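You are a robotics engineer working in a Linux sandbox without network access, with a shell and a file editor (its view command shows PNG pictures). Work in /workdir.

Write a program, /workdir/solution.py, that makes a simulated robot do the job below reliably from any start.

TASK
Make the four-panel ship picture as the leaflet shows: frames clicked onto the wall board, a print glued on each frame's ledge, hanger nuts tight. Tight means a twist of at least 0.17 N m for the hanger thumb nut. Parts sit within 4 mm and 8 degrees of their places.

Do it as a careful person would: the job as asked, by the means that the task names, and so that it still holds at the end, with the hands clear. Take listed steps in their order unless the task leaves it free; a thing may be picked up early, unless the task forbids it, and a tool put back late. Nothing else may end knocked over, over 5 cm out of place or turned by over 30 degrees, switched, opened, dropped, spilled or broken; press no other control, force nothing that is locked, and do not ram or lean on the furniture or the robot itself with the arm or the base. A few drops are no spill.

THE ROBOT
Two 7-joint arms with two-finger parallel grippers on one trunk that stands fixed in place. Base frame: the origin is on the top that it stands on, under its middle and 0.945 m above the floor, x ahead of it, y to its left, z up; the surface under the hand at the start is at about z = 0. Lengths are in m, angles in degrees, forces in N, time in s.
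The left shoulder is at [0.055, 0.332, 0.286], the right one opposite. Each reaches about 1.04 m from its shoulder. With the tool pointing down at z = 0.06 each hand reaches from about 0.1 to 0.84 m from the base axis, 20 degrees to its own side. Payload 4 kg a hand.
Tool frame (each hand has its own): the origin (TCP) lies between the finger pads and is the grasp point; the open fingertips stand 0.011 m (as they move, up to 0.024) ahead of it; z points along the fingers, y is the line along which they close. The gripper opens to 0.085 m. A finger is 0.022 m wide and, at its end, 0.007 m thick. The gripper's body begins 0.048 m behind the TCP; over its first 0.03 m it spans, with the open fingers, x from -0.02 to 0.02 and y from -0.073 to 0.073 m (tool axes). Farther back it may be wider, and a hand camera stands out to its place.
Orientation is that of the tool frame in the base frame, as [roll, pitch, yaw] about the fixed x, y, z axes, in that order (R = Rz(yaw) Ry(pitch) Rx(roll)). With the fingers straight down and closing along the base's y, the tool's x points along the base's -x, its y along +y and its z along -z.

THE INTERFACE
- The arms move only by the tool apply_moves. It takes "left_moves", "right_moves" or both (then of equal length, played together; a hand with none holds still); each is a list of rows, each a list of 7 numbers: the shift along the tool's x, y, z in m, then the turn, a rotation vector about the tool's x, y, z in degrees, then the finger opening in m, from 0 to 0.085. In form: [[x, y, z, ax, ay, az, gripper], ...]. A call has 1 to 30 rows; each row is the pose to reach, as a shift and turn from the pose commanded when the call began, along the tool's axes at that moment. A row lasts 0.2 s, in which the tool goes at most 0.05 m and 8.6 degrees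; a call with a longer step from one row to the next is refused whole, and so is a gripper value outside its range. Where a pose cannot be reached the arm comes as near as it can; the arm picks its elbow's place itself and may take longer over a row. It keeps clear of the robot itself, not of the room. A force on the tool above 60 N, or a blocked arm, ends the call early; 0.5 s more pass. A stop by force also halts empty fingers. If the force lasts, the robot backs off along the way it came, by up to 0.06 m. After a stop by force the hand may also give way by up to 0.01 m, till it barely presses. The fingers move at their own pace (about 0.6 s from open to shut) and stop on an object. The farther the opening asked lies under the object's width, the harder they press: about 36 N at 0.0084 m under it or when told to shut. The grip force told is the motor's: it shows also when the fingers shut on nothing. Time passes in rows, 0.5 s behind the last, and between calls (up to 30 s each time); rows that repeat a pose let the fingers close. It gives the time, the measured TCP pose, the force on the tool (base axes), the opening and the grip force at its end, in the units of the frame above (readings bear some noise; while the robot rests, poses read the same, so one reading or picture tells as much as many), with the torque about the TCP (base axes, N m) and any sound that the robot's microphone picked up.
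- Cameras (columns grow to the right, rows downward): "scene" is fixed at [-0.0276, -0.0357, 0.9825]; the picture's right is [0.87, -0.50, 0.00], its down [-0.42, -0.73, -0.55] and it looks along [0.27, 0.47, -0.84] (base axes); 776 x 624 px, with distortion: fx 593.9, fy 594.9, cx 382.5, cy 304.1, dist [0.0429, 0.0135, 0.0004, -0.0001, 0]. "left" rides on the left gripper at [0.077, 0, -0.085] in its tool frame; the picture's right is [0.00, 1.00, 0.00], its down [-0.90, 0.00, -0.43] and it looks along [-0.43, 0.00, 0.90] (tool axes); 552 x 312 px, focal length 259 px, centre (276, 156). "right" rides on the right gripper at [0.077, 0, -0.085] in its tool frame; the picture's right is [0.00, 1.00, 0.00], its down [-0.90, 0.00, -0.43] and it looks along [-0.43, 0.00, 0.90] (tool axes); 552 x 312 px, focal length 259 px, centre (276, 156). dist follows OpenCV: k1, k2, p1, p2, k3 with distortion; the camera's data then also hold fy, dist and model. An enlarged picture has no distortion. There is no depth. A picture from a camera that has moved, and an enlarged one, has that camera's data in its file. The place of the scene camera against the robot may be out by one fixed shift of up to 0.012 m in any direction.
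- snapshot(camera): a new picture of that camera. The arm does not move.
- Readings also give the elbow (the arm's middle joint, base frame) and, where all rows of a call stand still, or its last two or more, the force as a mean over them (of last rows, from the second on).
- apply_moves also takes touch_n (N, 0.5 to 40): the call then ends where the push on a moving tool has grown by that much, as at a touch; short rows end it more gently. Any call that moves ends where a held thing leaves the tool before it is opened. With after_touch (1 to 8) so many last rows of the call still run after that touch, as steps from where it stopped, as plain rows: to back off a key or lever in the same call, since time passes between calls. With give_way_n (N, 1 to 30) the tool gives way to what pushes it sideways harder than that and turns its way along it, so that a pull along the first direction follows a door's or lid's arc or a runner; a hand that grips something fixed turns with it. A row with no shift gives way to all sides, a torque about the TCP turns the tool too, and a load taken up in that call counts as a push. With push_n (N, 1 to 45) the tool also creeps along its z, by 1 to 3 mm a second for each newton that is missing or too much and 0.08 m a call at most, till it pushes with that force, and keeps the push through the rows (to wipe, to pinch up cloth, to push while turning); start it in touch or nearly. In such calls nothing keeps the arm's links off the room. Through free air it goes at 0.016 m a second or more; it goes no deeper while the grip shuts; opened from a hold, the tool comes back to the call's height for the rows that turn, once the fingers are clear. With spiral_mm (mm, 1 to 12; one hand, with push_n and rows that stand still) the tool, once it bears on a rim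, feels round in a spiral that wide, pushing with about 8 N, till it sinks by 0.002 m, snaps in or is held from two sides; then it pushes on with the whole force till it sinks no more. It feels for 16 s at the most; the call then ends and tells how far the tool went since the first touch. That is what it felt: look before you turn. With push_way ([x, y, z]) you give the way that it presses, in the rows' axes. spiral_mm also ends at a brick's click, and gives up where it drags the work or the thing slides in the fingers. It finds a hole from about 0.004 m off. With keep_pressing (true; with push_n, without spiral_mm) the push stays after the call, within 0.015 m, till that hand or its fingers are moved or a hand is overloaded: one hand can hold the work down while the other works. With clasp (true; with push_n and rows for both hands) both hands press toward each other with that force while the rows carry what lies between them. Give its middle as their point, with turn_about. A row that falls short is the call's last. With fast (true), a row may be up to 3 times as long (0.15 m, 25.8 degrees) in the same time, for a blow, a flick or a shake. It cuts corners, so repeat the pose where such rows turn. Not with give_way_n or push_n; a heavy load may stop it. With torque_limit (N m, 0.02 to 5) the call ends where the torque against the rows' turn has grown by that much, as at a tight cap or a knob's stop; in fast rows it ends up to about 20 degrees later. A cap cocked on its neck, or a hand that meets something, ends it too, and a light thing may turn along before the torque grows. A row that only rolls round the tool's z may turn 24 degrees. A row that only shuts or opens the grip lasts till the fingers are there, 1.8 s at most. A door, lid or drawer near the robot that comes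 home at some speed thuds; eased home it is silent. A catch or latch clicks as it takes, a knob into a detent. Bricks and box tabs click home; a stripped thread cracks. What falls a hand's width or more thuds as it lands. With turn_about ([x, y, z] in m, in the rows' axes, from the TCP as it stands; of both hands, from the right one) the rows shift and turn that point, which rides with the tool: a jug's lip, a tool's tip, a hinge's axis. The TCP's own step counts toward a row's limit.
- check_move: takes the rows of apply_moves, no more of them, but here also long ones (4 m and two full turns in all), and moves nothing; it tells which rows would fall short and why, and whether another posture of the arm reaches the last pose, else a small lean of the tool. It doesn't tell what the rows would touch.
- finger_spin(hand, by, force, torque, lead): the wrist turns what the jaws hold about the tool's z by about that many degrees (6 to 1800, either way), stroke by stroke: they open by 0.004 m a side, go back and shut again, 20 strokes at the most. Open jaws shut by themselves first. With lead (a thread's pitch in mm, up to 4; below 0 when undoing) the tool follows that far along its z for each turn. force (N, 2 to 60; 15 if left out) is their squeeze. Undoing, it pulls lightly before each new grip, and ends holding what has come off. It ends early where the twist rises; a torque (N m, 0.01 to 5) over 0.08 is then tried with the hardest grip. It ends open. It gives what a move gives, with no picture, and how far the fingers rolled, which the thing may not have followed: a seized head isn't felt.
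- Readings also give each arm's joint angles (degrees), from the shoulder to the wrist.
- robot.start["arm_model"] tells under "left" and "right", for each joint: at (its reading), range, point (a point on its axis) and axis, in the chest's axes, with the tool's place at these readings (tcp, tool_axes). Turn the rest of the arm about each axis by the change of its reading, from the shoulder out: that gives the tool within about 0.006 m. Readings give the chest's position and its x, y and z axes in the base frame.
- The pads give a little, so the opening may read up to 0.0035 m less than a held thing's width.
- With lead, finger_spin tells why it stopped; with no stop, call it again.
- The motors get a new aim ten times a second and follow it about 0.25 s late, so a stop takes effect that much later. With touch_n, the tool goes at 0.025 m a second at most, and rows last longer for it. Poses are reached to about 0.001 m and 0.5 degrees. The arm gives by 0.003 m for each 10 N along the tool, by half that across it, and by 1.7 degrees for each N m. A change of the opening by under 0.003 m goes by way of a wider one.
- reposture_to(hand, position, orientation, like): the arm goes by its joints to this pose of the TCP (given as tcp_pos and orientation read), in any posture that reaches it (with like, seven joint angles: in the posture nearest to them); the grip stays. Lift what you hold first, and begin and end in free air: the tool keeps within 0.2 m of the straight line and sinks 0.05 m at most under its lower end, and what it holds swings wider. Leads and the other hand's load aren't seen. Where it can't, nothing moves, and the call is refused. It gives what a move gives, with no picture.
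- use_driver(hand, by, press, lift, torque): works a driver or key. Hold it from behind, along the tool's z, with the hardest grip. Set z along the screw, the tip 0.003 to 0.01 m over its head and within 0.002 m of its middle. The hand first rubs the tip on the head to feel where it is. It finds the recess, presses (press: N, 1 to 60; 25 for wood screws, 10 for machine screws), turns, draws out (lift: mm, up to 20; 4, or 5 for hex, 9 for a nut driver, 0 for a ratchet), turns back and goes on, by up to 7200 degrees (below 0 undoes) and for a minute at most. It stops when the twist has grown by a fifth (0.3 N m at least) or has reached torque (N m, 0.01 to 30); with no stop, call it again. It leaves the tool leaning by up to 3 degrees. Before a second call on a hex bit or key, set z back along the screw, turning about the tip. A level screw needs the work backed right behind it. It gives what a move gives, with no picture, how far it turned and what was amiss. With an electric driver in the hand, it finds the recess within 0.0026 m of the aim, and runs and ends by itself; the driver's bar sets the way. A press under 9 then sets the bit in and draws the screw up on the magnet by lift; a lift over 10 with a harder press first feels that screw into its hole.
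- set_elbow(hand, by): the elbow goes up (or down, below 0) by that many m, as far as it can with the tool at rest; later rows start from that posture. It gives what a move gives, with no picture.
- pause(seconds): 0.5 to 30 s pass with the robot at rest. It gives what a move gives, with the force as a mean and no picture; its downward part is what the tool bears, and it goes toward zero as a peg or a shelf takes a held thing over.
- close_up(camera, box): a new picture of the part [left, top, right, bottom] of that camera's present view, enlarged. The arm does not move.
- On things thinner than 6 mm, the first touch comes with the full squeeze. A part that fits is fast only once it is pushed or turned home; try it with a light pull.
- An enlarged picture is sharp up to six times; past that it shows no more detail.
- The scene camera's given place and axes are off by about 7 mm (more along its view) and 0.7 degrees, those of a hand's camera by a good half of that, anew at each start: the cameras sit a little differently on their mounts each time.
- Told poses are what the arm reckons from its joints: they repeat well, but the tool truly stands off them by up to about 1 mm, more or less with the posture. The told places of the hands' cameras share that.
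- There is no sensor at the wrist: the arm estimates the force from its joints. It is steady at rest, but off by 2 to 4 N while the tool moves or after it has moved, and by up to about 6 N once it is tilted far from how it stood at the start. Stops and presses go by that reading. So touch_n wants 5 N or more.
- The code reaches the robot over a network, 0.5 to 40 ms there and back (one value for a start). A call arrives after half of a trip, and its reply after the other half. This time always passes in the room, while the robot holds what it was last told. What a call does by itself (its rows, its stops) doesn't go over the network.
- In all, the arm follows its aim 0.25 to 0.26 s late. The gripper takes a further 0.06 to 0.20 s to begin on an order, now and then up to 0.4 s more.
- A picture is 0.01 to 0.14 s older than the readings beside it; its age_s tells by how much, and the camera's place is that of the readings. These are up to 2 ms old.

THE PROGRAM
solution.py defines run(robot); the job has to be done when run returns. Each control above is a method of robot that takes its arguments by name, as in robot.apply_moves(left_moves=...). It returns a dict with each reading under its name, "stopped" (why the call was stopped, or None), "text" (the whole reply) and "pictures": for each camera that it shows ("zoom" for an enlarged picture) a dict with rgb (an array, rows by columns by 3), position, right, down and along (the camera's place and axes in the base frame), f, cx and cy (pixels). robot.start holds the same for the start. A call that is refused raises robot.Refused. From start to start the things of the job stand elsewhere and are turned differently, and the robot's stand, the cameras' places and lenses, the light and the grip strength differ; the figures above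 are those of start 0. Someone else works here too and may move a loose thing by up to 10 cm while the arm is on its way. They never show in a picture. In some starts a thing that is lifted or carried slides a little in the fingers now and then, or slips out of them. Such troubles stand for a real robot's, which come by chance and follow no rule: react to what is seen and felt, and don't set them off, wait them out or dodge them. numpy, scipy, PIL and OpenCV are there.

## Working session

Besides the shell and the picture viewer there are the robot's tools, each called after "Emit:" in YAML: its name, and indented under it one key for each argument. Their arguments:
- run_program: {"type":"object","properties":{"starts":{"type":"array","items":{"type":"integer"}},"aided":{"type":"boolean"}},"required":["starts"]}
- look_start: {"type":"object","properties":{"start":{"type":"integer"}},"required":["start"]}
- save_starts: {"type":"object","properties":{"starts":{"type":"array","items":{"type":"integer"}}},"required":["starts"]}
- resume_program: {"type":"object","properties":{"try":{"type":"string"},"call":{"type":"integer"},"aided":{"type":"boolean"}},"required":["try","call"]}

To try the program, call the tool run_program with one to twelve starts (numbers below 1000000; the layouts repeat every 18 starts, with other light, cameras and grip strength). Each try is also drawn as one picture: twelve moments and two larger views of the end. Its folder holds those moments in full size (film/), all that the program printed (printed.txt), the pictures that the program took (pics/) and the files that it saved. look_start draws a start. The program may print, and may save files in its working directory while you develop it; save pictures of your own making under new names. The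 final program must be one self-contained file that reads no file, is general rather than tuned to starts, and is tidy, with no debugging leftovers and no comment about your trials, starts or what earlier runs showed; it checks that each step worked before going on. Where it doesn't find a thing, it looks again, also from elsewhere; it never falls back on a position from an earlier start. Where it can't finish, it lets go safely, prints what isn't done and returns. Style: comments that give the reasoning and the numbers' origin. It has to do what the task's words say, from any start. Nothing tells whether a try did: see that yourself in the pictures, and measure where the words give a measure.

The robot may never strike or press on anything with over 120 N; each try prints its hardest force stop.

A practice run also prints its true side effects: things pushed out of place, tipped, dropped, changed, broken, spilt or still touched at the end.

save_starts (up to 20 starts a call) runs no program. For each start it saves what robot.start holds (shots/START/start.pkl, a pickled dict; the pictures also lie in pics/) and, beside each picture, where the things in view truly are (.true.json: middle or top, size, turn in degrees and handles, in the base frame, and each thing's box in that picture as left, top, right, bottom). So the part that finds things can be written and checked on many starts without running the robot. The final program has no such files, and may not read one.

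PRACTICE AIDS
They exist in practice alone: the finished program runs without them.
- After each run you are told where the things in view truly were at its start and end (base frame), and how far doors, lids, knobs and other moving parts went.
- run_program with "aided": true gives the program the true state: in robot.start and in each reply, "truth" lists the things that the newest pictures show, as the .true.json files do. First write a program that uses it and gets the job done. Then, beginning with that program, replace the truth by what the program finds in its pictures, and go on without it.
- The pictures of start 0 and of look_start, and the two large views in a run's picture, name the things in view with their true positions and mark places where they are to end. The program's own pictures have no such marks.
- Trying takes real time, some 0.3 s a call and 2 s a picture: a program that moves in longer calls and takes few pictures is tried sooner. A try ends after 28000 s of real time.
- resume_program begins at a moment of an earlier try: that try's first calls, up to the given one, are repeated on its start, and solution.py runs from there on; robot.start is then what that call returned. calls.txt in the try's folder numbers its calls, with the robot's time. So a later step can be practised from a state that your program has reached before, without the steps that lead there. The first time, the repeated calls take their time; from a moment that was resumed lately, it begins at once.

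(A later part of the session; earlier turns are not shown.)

Emit:
run_program:
  starts: [250,251,252,253,254,264,265]

```text
start 250: the program ran to its end; ended at 1721 s after 878 calls; force stops 0; side effects: none; picture: runs/051_start250/film.png
truly, at the start (base frame, m): wall board middle [0.318, 0.5, 0.015], turned -90.0 degrees; rock print middle [0.401, 0.14, 0.021], turned -78.0 degrees; bow print middle [0.24, 0.107, 0.021], turned -78.0 degrees; stern print middle [0.419, 0.052, 0.021], turned -78.0 degrees; wave print middle [0.258, 0.019, 0.021], turned -78.0 degrees; brass wall hanger middle [0.083, 0.526, 0.002], turned -88.0 degrees; brass wall hanger middle [0.258, 0.971, 0.002], turned -63.0 degrees; small box frame middle [0.25, 0.801, 0.011], turned -90.0 degrees; small box frame middle [0.121, 0.953, 0.011], turned 35.0 degrees; small box frame middle [0.503, 0.769, 0.011], turned -90.0 degrees; small box frame middle [0.48, 0.965, 0.011], turned -77.0 degrees; hanger thumb nut middle [0.165, 0.507, 0.007], turned 147.0 degrees; hanger thumb nut middle [0.156, 0.274, 0.007], turned -165.0 degrees; print rest middle [0.329, 0.08, 0.009], turned -78.0 degrees; small glue bottle middle [0.349, 0.252, 0.063], turned -111.0 degrees; fifth turn button middle [0.415, -0.137, 0.026], turned to 0.0 degrees (shut 0.0, open 110.0)
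truly, at the end (base frame, m): wall board middle [0.319, 0.501, 0.015], turned -90.0 degrees; rock print middle [0.301, 0.635, 0.034], turned -90.0 degrees; bow print middle [0.3, 0.546, 0.034], turned -90.0 degrees; stern print middle [0.301, 0.457, 0.034], turned -90.0 degrees; wave print middle [0.301, 0.368, 0.034], turned -90.0 degrees; brass wall hanger middle [0.413, 0.622, 0.016], turned -90.0 degrees; brass wall hanger middle [0.414, 0.382, 0.016], turned -89.0 degrees; small box frame middle [0.3, 0.635, 0.025], turned -90.0 degrees; small box frame middle [0.301, 0.457, 0.025], turned 90.0 degrees; small box frame middle [0.3, 0.546, 0.025], turned -90.0 degrees; small box frame middle [0.301, 0.368, 0.025], turned 90.0 degrees; hanger thumb nut middle [0.408, 0.622, 0.025], turned 59.0 degrees; hanger thumb nut middle [0.409, 0.382, 0.025], turned 120.0 degrees; hanger rest middle [0.32, 0.732, 0.005], turned 0.0 degrees
truly, parts that move: fifth turn button turns from 0 (shut) to 110 (open) degrees: 0 at the start, 0 to 0 on the way, 0 at the end; second turn button turns from 0 (shut) to 110 (open) degrees: 0 at the start, 0 to 0 on the way, 0 at the end; sixth turn button turns from 0 (shut) to 110 (open) degrees: 0 at the start, 0 to 0 on the way, 0 at the end; first turn button turns from 0 (shut) to 110 (open) degrees: 0 at the start, 0 to 0 on the way, 0 at the end; fourth turn button turns from 0 (shut) to 110 (open) degrees: 0 at the start, 0 to 0 on the way, 0 at the end; third turn button turns from 0 (shut) to 110 (open) degrees: 0 at the start, 0 to 0 on the way, 0 at the end
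The ship picture is finished.

start 251: the program ran to its end; ended at 1653 s after 830 calls; force stops 0; side effects: none; picture: runs/051_start251/film.png
truly, at the start (base frame, m): wall board middle [0.318, 0.5, 0.015], turned -90.0 degrees; rock print middle [0.482, 0.117, 0.021], turned -107.0 degrees; bow print middle [0.325, 0.164, 0.021], turned -107.0 degrees; stern print middle [0.456, 0.031, 0.021], turned -107.0 degrees; wave print middle [0.299, 0.078, 0.021], turned -107.0 degrees; brass wall hanger middle [0.188, 0.738, 0.002], turned -72.0 degrees; brass wall hanger middle [0.145, 0.636, 0.002], turned -163.0 degrees; small box frame middle [0.262, 0.818, 0.011], turned -90.0 degrees; small box frame middle [0.282, 0.978, 0.011], turned 139.0 degrees; small box frame middle [0.431, 0.818, 0.011], turned -92.0 degrees; small box frame middle [0.499, 0.995, 0.011], turned 134.0 degrees; hanger thumb nut middle [0.133, 0.51, 0.007], turned 102.0 degrees; hanger thumb nut middle [0.18, 0.537, 0.007], turned 136.0 degrees; print rest middle [0.391, 0.098, 0.009], turned -107.0 degrees; small glue bottle middle [0.365, 0.27, 0.063], turned -97.0 degrees; fifth turn button middle [0.415, -0.137, 0.026], turned to 0.0 degrees (shut 0.0, open 110.0)
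truly, at the end (base frame, m): wall board middle [0.319, 0.5, 0.015], turned -90.0 degrees; rock print middle [0.301, 0.633, 0.034], turned -90.0 degrees; bow print middle [0.301, 0.545, 0.034], turned -90.0 degrees; stern print middle [0.301, 0.456, 0.034], turned -89.0 degrees; wave print middle [0.301, 0.366, 0.034], turned -90.0 degrees; brass wall hanger middle [0.413, 0.62, 0.016], turned -90.0 degrees; brass wall hanger middle [0.413, 0.379, 0.016], turned -91.0 degrees; small box frame middle [0.301, 0.633, 0.025], turned -90.0 degrees; small box frame middle [0.301, 0.455, 0.025], turned -90.0 degrees; small box frame middle [0.301, 0.544, 0.025], turned -90.0 degrees; small box frame middle [0.301, 0.366, 0.025], turned -90.0 degrees; hanger thumb nut middle [0.409, 0.38, 0.025], turned 118.0 degrees; hanger thumb nut middle [0.409, 0.62, 0.025], turned 57.0 degrees; hanger rest middle [0.32, 0.732, 0.005], turned 0.0 degrees
truly, parts that move: fifth turn button turns from 0 (shut) to 110 (open) degrees: 0 at the start, 0 to 0 on the way, 0 at the end; sixth turn button turns from 0 (shut) to 110 (open) degrees: 0 at the start, 0 to 0 on the way, 0 at the end; third turn button turns from 0 (shut) to 110 (open) degrees: 0 at the start, 0 to 0 on the way, 0 at the end; fourth turn button turns from 0 (shut) to 110 (open) degrees: 0 at the start, 0 to 0 on the way, 0 at the end
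The ship picture is finished.

start 252: the program ran to its end; ended at 1642 s after 828 calls; force stops 0; side effects: none; picture: runs/051_start252/film.png
truly, at the start (base frame, m): wall board middle [0.318, 0.5, 0.015], turned -90.0 degrees; rock print middle [0.482, 0.13, 0.021], turned -92.0 degrees; bow print middle [0.318, 0.135, 0.021], turned -92.0 degrees; stern print middle [0.479, 0.04, 0.021], turned -92.0 degrees; wave print middle [0.315, 0.045, 0.021], turned -92.0 degrees; brass wall hanger middle [0.133, 0.565, 0.002], turned 54.0 degrees; brass wall hanger middle [0.171, 0.74, 0.002], turned -70.0 degrees; small box frame middle [0.228, 0.851, 0.011], turned -123.0 degrees; small box frame middle [0.379, 0.996, 0.011], turned -2.0 degrees; small box frame middle [0.495, 0.797, 0.011], turned -86.0 degrees; small box frame middle [0.505, 0.951, 0.011], turned 4.0 degrees; hanger thumb nut middle [0.134, 0.235, 0.007], turned -34.0 degrees; hanger thumb nut middle [0.186, 0.298, 0.007], turned 174.0 degrees; print rest middle [0.398, 0.087, 0.009], turned -92.0 degrees; small glue bottle middle [0.381, 0.228, 0.063], turned -95.0 degrees; fourth turn button middle [0.336, -0.137, 0.026], turned to 0.0 degrees (shut 0.0, open 110.0)
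truly, at the end (base frame, m): wall board middle [0.319, 0.499, 0.015], turned -90.0 degrees; rock print middle [0.301, 0.632, 0.034], turned -91.0 degrees; bow print middle [0.301, 0.543, 0.034], turned -91.0 degrees; stern print middle [0.301, 0.453, 0.034], turned -90.0 degrees; wave print middle [0.301, 0.365, 0.034], turned -91.0 degrees; brass wall hanger middle [0.412, 0.378, 0.016], turned -91.0 degrees; brass wall hanger middle [0.413, 0.618, 0.016], turned -91.0 degrees; small box frame middle [0.301, 0.632, 0.025], turned -90.0 degrees; small box frame middle [0.301, 0.365, 0.025], turned 90.0 degrees; small box frame middle [0.301, 0.543, 0.025], turned -90.0 degrees; small box frame middle [0.301, 0.454, 0.025], turned 90.0 degrees; hanger thumb nut middle [0.409, 0.379, 0.025], turned -160.0 degrees; hanger thumb nut middle [0.409, 0.619, 0.025], turned -39.0 degrees; hanger rest middle [0.32, 0.732, 0.005], turned 0.0 degrees
truly, parts that move: fourth turn button turns from 0 (shut) to 110 (open) degrees: 0 at the start, 0 to 0 on the way, 0 at the end; second turn button turns from 0 (shut) to 110 (open) degrees: 0 at the start, 0 to 0 on the way, 0 at the end; first turn button turns from 0 (shut) to 110 (open) degrees: 0 at the start, 0 to 0 on the way, 0 at the end; sixth turn button turns from 0 (shut) to 110 (open) degrees: 0 at the start, 0 to 0 on the way, 0 at the end; fifth turn button turns from 0 (shut) to 110 (open) degrees: 0 at the start, 0 to 0 on the way, 0 at the end
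The ship picture is finished.

start 253: the program ran to its end; ended at 1841 s after 919 calls; force stops 0; side effects: none; picture: runs/051_start253/film.png
truly, at the start (base frame, m): wall board middle [0.309, 0.459, 0.015], turned -89.0 degrees; rock print middle [0.395, 0.125, 0.021], turned -93.0 degrees; bow print middle [0.231, 0.133, 0.021], turned -93.0 degrees; stern print middle [0.39, 0.035, 0.021], turned -93.0 degrees; wave print middle [0.226, 0.044, 0.021], turned -93.0 degrees; brass wall hanger middle [0.069, 0.732, 0.002], turned 105.0 degrees; brass wall hanger middle [0.347, 0.691, 0.012], turned 125.0 degrees; small box frame middle [0.28, 0.767, 0.011], turned -88.0 degrees; small box frame middle [0.182, 0.932, 0.011], turned -27.0 degrees; small box frame middle [0.494, 0.778, 0.011], turned -88.0 degrees; small box frame middle [0.497, 0.914, 0.011], turned -100.0 degrees; hanger thumb nut middle [0.239, 0.216, 0.007], turned -174.0 degrees; hanger thumb nut middle [0.136, 0.243, 0.007], turned -21.0 degrees; print rest middle [0.31, 0.084, 0.009], turned -93.0 degrees; small glue bottle middle [0.375, 0.217, 0.063], turned -88.0 degrees; fourth turn button middle [0.336, -0.187, 0.026], turned to 0.0 degrees (shut 0.0, open 110.0)
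truly, at the end (base frame, m): wall board middle [0.308, 0.459, 0.015], turned -89.0 degrees; rock print middle [0.288, 0.593, 0.034], turned -89.0 degrees; bow print middle [0.288, 0.503, 0.034], turned -89.0 degrees; stern print middle [0.291, 0.413, 0.034], turned -89.0 degrees; wave print middle [0.292, 0.326, 0.034], turned -89.0 degrees; brass wall hanger middle [0.403, 0.34, 0.016], turned -89.0 degrees; brass wall hanger middle [0.399, 0.58, 0.016], turned -89.0 degrees; small box frame middle [0.288, 0.592, 0.025], turned -89.0 degrees; small box frame middle [0.29, 0.414, 0.025], turned 91.0 degrees; small box frame middle [0.289, 0.503, 0.025], turned 91.0 degrees; small box frame middle [0.292, 0.325, 0.025], turned -89.0 degrees; hanger thumb nut middle [0.396, 0.58, 0.025], turned -24.0 degrees; hanger thumb nut middle [0.4, 0.34, 0.025], turned -169.0 degrees; hanger rest middle [0.32, 0.682, 0.005], turned 0.0 degrees
truly, parts that move: fourth turn button turns from 0 (shut) to 110 (open) degrees: 0 at the start, 0 to 0 on the way, 0 at the end; third turn button turns from 0 (shut) to 110 (open) degrees: 0 at the start, 0 to 0 on the way, 0 at the end; fifth turn button turns from 0 (shut) to 110 (open) degrees: 0 at the start, 0 to 0 on the way, 0 at the end
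click on frame 4: the frame is not where it was
The ship picture is finished.

start 254: the program ran to its end; ended at 1830 s after 899 calls; force stops 0; side effects: none; picture: runs/051_start254/film.png
truly, at the start (base frame, m): wall board middle [0.32, 0.504, 0.015], turned -90.0 degrees; rock print middle [0.418, 0.19, 0.021], turned -90.0 degrees; bow print middle [0.254, 0.189, 0.021], turned -90.0 degrees; stern print middle [0.419, 0.1, 0.021], turned -90.0 degrees; wave print middle [0.255, 0.099, 0.021], turned -90.0 degrees; brass wall hanger middle [0.149, 0.482, 0.002], turned -67.0 degrees; brass wall hanger middle [0.096, 0.55, 0.002], turned 156.0 degrees; small box frame middle [0.279, 0.84, 0.011], turned -86.0 degrees; small box frame middle [0.354, 1.006, 0.011], turned 179.0 degrees; small box frame middle [0.509, 0.813, 0.011], turned -116.0 degrees; small box frame middle [0.499, 0.992, 0.011], turned 136.0 degrees; hanger thumb nut middle [0.153, 0.398, 0.007], turned 135.0 degrees; hanger thumb nut middle [0.141, 0.035, 0.007], turned -109.0 degrees; print rest middle [0.336, 0.144, 0.009], turned -90.0 degrees; fourth turn button middle [0.336, -0.137, 0.026], turned to 0.0 degrees (shut 0.0, open 110.0); fifth turn button middle [0.415, -0.137, 0.026], turned to 0.0 degrees (shut 0.0, open 110.0)
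truly, at the end (base frame, m): wall board middle [0.319, 0.505, 0.015], turned -90.0 degrees; rock print middle [0.301, 0.638, 0.034], turned -89.0 degrees; bow print middle [0.301, 0.549, 0.034], turned -89.0 degrees; stern print middle [0.301, 0.462, 0.034], turned -89.0 degrees; wave print middle [0.303, 0.372, 0.034], turned -89.0 degrees; brass wall hanger middle [0.412, 0.626, 0.016], turned -89.0 degrees; brass wall hanger middle [0.415, 0.387, 0.016], turned -90.0 degrees; small box frame middle [0.3, 0.639, 0.025], turned -89.0 degrees; small box frame middle [0.302, 0.461, 0.025], turned -90.0 degrees; small box frame middle [0.301, 0.55, 0.025], turned -90.0 degrees; small box frame middle [0.302, 0.372, 0.025], turned -90.0 degrees; hanger thumb nut middle [0.408, 0.626, 0.025], turned -117.0 degrees; hanger thumb nut middle [0.41, 0.386, 0.025], turned 150.0 degrees; hanger rest middle [0.32, 0.732, 0.005], turned 0.0 degrees
truly, parts that move: fourth turn button turns from 0 (shut) to 110 (open) degrees: 0 at the start, 0 to 0 on the way, 0 at the end; fifth turn button turns from 0 (shut) to 110 (open) degrees: 0 at the start, 0 to 0 on the way, 0 at the end; second turn button turns from 0 (shut) to 110 (open) degrees: 0 at the start, 0 to 0 on the way, 0 at the end; first turn button turns from 0 (shut) to 110 (open) degrees: 0 at the start, 0 to 0 on the way, 0 at the end; sixth turn button turns from 0 (shut) to 110 (open) degrees: 0 at the start, 0 to 0 on the way, 0 at the end; third turn button turns from 0 (shut) to 110 (open) degrees: 0 at the start, 0 to 0 on the way, 0 at the end
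click on frame 1: the frame is not where it was
put on nut 2: the nut is not where it was
The ship picture is finished.

start 264: the program ran to its end; ended at 2141 s after 1052 calls; force stops 0; side effects: none; picture: runs/051_start264/film.png
truly, at the start (base frame, m): wall board middle [0.213, -0.089, 0.015], turned -85.0 degrees; rock print middle [0.453, -0.419, 0.021], turned -90.0 degrees; bow print middle [0.289, -0.42, 0.021], turned -90.0 degrees; stern print middle [0.453, -0.509, 0.021], turned -90.0 degrees; wave print middle [0.289, -0.51, 0.021], turned -90.0 degrees; brass wall hanger middle [0.289, 0.282, 0.002], turned 90.0 degrees; brass wall hanger middle [0.336, 0.135, 0.012], turned -92.0 degrees; small box frame middle [0.123, 0.172, 0.011], turned -99.0 degrees; small box frame middle [0.207, 0.36, 0.011], turned -80.0 degrees; small box frame middle [0.43, 0.215, 0.011], turned -83.0 degrees; small box frame middle [0.492, 0.357, 0.011], turned -1.0 degrees; hanger thumb nut middle [0.052, -0.252, 0.007], turned -155.0 degrees; hanger thumb nut middle [0.472, -0.599, 0.007], turned 156.0 degrees; print rest middle [0.371, -0.464, 0.009], turned -90.0 degrees; ship picture leaflet middle [0.533, -0.113, 0.133], turned -87.0 degrees; hanger rest middle [0.293, 0.137, 0.005], turned -2.0 degrees
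truly, at the end (base frame, m): wall board middle [0.212, -0.088, 0.015], turned -85.0 degrees; rock print middle [0.182, 0.043, 0.034], turned -84.0 degrees; bow print middle [0.19, -0.046, 0.034], turned -84.0 degrees; stern print middle [0.198, -0.135, 0.034], turned -84.0 degrees; wave print middle [0.207, -0.222, 0.034], turned -85.0 degrees; brass wall hanger middle [0.316, -0.199, 0.016], turned -84.0 degrees; brass wall hanger middle [0.295, 0.04, 0.016], turned -85.0 degrees; small box frame middle [0.182, 0.043, 0.025], turned 95.0 degrees; small box frame middle [0.198, -0.134, 0.025], turned -85.0 degrees; small box frame middle [0.19, -0.046, 0.025], turned -85.0 degrees; small box frame middle [0.206, -0.223, 0.025], turned -85.0 degrees; hanger thumb nut middle [0.312, -0.2, 0.025], turned -118.0 degrees; hanger thumb nut middle [0.291, 0.039, 0.025], turned -150.0 degrees; print rest middle [0.371, -0.464, 0.009], turned -90.0 degrees; long walnut moulding middle [0.365, -0.739, 0.011], turned 0.0 degrees
truly, parts that move: fifth turn button turns from 0 (shut) to 110 (open) degrees: 0 at the start, 0 to 0 on the way, 0 at the end; fourth turn button turns from 0 (shut) to 110 (open) degrees: 0 at the start, 0 to 0 on the way, 0 at the end
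glue on the rock print: the right arm was stopped: stopped in row 2 (right hand): the held thing left the tool; the commanded pose is now the measured one
glue on the rock print: the right arm was stopped: stopped in row 3 (right hand): the held thing left the tool; the commanded pose is now the measured one
glue on the rock print: the right arm was stopped: stopped (right hand): the held thing left the tool; the commanded pose is now the measured one
put on hanger 2: the left arm was stopped: stopped (left hand): the held thing left the tool; the commanded pose is now the measured one
put on nut 2: the nut is not between the fingers
The ship picture is finished.

start 265: the program ran to its end; ended at 1707 s after 858 calls; force stops 0; side effects: none; picture: runs/051_start265/film.png
truly, at the start (base frame, m): wall board middle [0.321, 0.496, 0.015], turned -90.0 degrees; rock print middle [0.477, 0.115, 0.021], turned -101.0 degrees; bow print middle [0.316, 0.147, 0.021], turned -101.0 degrees; stern print middle [0.459, 0.027, 0.021], turned -101.0 degrees; wave print middle [0.299, 0.059, 0.021], turned -101.0 degrees; brass wall hanger middle [0.14, 0.516, 0.002], turned -140.0 degrees; brass wall hanger middle [0.069, 0.68, 0.002], turned -79.0 degrees; small box frame middle [0.212, 0.834, 0.011], turned -107.0 degrees; small box frame middle [0.232, 0.991, 0.011], turned 135.0 degrees; small box frame middle [0.509, 0.818, 0.011], turned -54.0 degrees; small box frame middle [0.421, 1.004, 0.011], turned -97.0 degrees; hanger thumb nut middle [0.145, 0.456, 0.007], turned -80.0 degrees; hanger thumb nut middle [0.422, 0.243, 0.007], turned 77.0 degrees; print rest middle [0.388, 0.087, 0.009], turned -101.0 degrees; fifth turn button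 middle [0.415, -0.137, 0.026], turned to 0.0 degrees (shut 0.0, open 110.0); fourth turn button middle [0.336, -0.137, 0.026], turned to 0.0 degrees (shut 0.0, open 110.0)
truly, at the end (base frame, m): wall board middle [0.321, 0.496, 0.015], turned -90.0 degrees; rock print middle [0.302, 0.629, 0.034], turned -90.0 degrees; bow print middle [0.304, 0.541, 0.034], turned -89.0 degrees; stern print middle [0.305, 0.453, 0.034], turned -90.0 degrees; wave print middle [0.305, 0.362, 0.034], turned -90.0 degrees; brass wall hanger middle [0.415, 0.616, 0.016], turned -90.0 degrees; brass wall hanger middle [0.417, 0.377, 0.016], turned -90.0 degrees; small box frame middle [0.302, 0.629, 0.025], turned -90.0 degrees; small box frame middle [0.304, 0.451, 0.025], turned -89.0 degrees; small box frame middle [0.303, 0.54, 0.025], turned -89.0 degrees; small box frame middle [0.304, 0.362, 0.025], turned -90.0 degrees; hanger thumb nut middle [0.41, 0.617, 0.025], turned -3.0 degrees; hanger thumb nut middle [0.412, 0.377, 0.025], turned 177.0 degrees; hanger rest middle [0.32, 0.732, 0.005], turned 0.0 degrees
truly, parts that move: fifth turn button turns from 0 (shut) to 110 (open) degrees: 0 at the start, 0 to 0 on the way, 0 at the end; fourth turn button turns from 0 (shut) to 110 (open) degrees: 0 at the start, 0 to 0 on the way, 0 at the end; second turn button turns from 0 (shut) to 110 (open) degrees: 0 at the start, 0 to 0 on the way, 0 at the end; sixth turn button turns from 0 (shut) to 110 (open) degrees: 0 at the start, 0 to 0 on the way, 0 at the end
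The ship picture is finished.
```

```bash
cd /workdir && cmp solution.py final/v4.py && echo same; cat runs/051_start264/printed.txt; grep -nE "open\(|np\.load|pickle|imread|imwrite|truth" solution.py | head; grep -niE "thud|crack" runs/051_start*/calls.txt | head
```

```text
same
glue on the rock print: the right arm was stopped: stopped in row 2 (right hand): the held thing left the tool; the commanded pose is now the measured one
glue on the rock print: the right arm was stopped: stopped in row 3 (right hand): the held thing left the tool; the commanded pose is now the measured one
glue on the rock print: the right arm was stopped: stopped (right hand): the held thing left the tool; the commanded pose is now the measured one
put on hanger 2: the left arm was stopped: stopped (left hand): the held thing left the tool; the commanded pose is now the measured one
put on nut 2: the nut is not between the fingers
The ship picture is finished.
```

View /workdir/runs/051_start264/film.png

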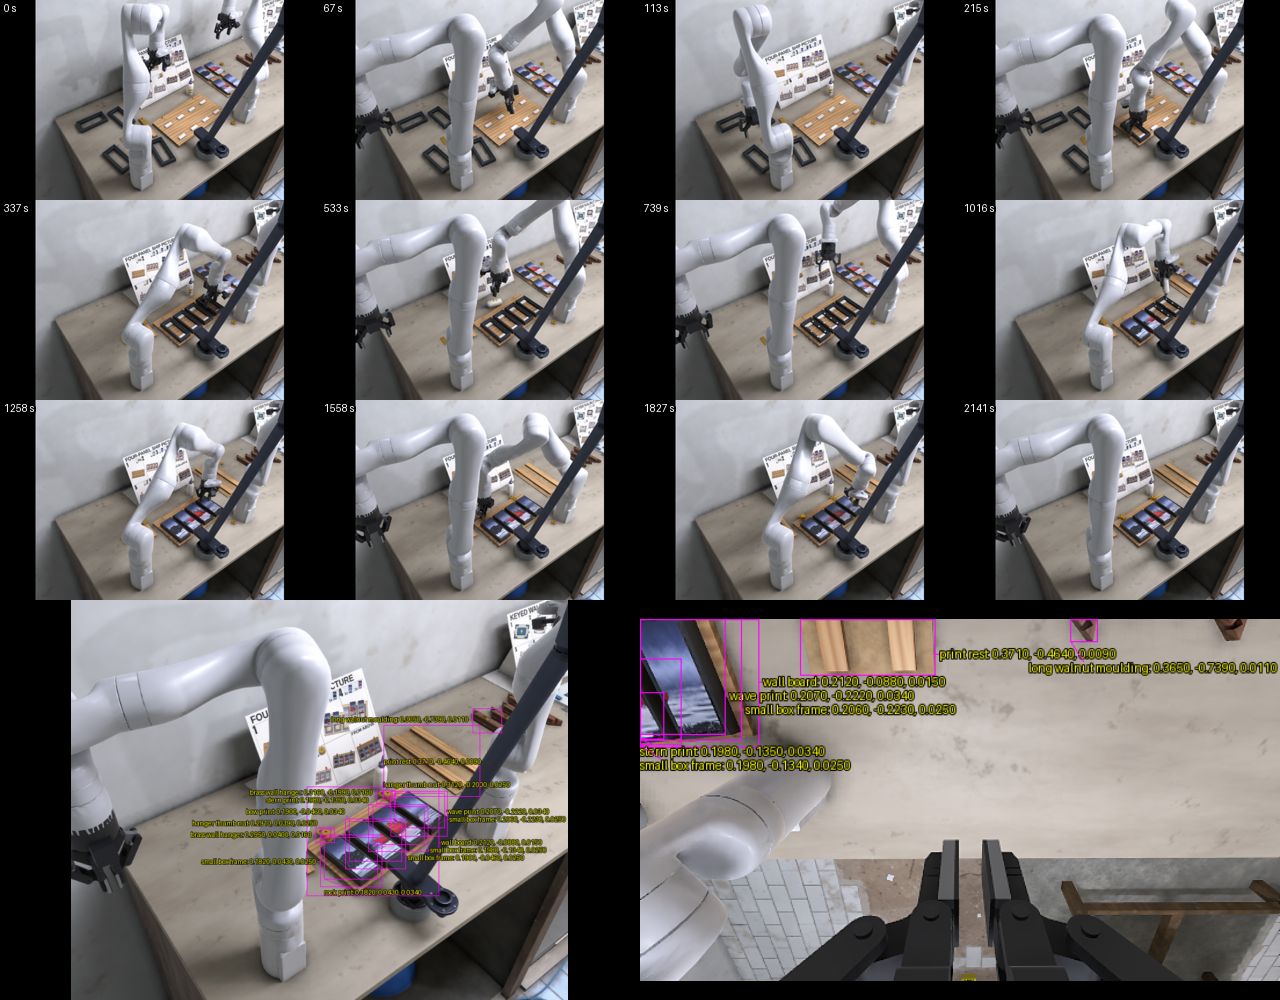

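```bash
cd /workdir; for d in runs/051_start*; do echo "$d first: $(find $d -type f -printf '%TT\n' | sort | head -1 | cut -c1-8) last: $(find $d -type f -printf '%TT\n' | sort | tail -1 | cut -c1-8)"; done; ls runs/051_start250; tail -2 runs/051_start250/calls.txt | cut -c1-200; for d in runs/04[0-9]_start*; do echo "$d $(stat -c '%y' $d/film.png 2>/dev/null | cut -c12-19)"; done | tail -30
```

```text
runs/051_start250 first: 00:00:00 last: 17:39:24
runs/051_start251 first: 00:00:00 last: 17:38:11
runs/051_start252 first: 00:00:00 last: 17:38:28
runs/051_start253 first: 00:00:00 last: 17:42:26
runs/051_start254 first: 00:00:00 last: 17:42:09
runs/051_start264 first: 00:00:00 last: 17:48:14
runs/051_start265 first: 00:00:00 last: 17:38:06
calls.txt
film
film.png
pics
printed.txt
solution.py
873 1710.9 s apply_moves
874 1720.6 s reposture_to
runs/046_start220 00:00:00
runs/046_start221 00:00:00
runs/046_start222 00:00:00
runs/046_start223 00:00:00
runs/046_start224 00:00:00
runs/046_start225 00:00:00
runs/046_start226 00:00:00
runs/046_start227 00:00:00
runs/047_start210 00:00:00
runs/047_start217 00:00:00
runs/047_start220 00:00:00
runs/047_start222 00:00:00
runs/047_start223 00:00:00
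runs/047_start227 00:00:00
runs/047_start57 00:00:00
runs/047_start74 00:00:00
runs/048_start228 00:00:00
runs/048_start229 00:00:00
runs/048_start230 00:00:00
runs/048_start231 00:00:00
runs/048_start232 00:00:00
runs/048_start233 00:00:00
runs/048_start234 00:00:00
runs/048_start235 00:00:00
runs/048_start236 00:00:00
runs/048_start237 00:00:00
runs/048_start238 00:00:00
runs/048_start239 00:00:00
runs/049_start228 00:00:00
runs/049_start229 00:00:00
```

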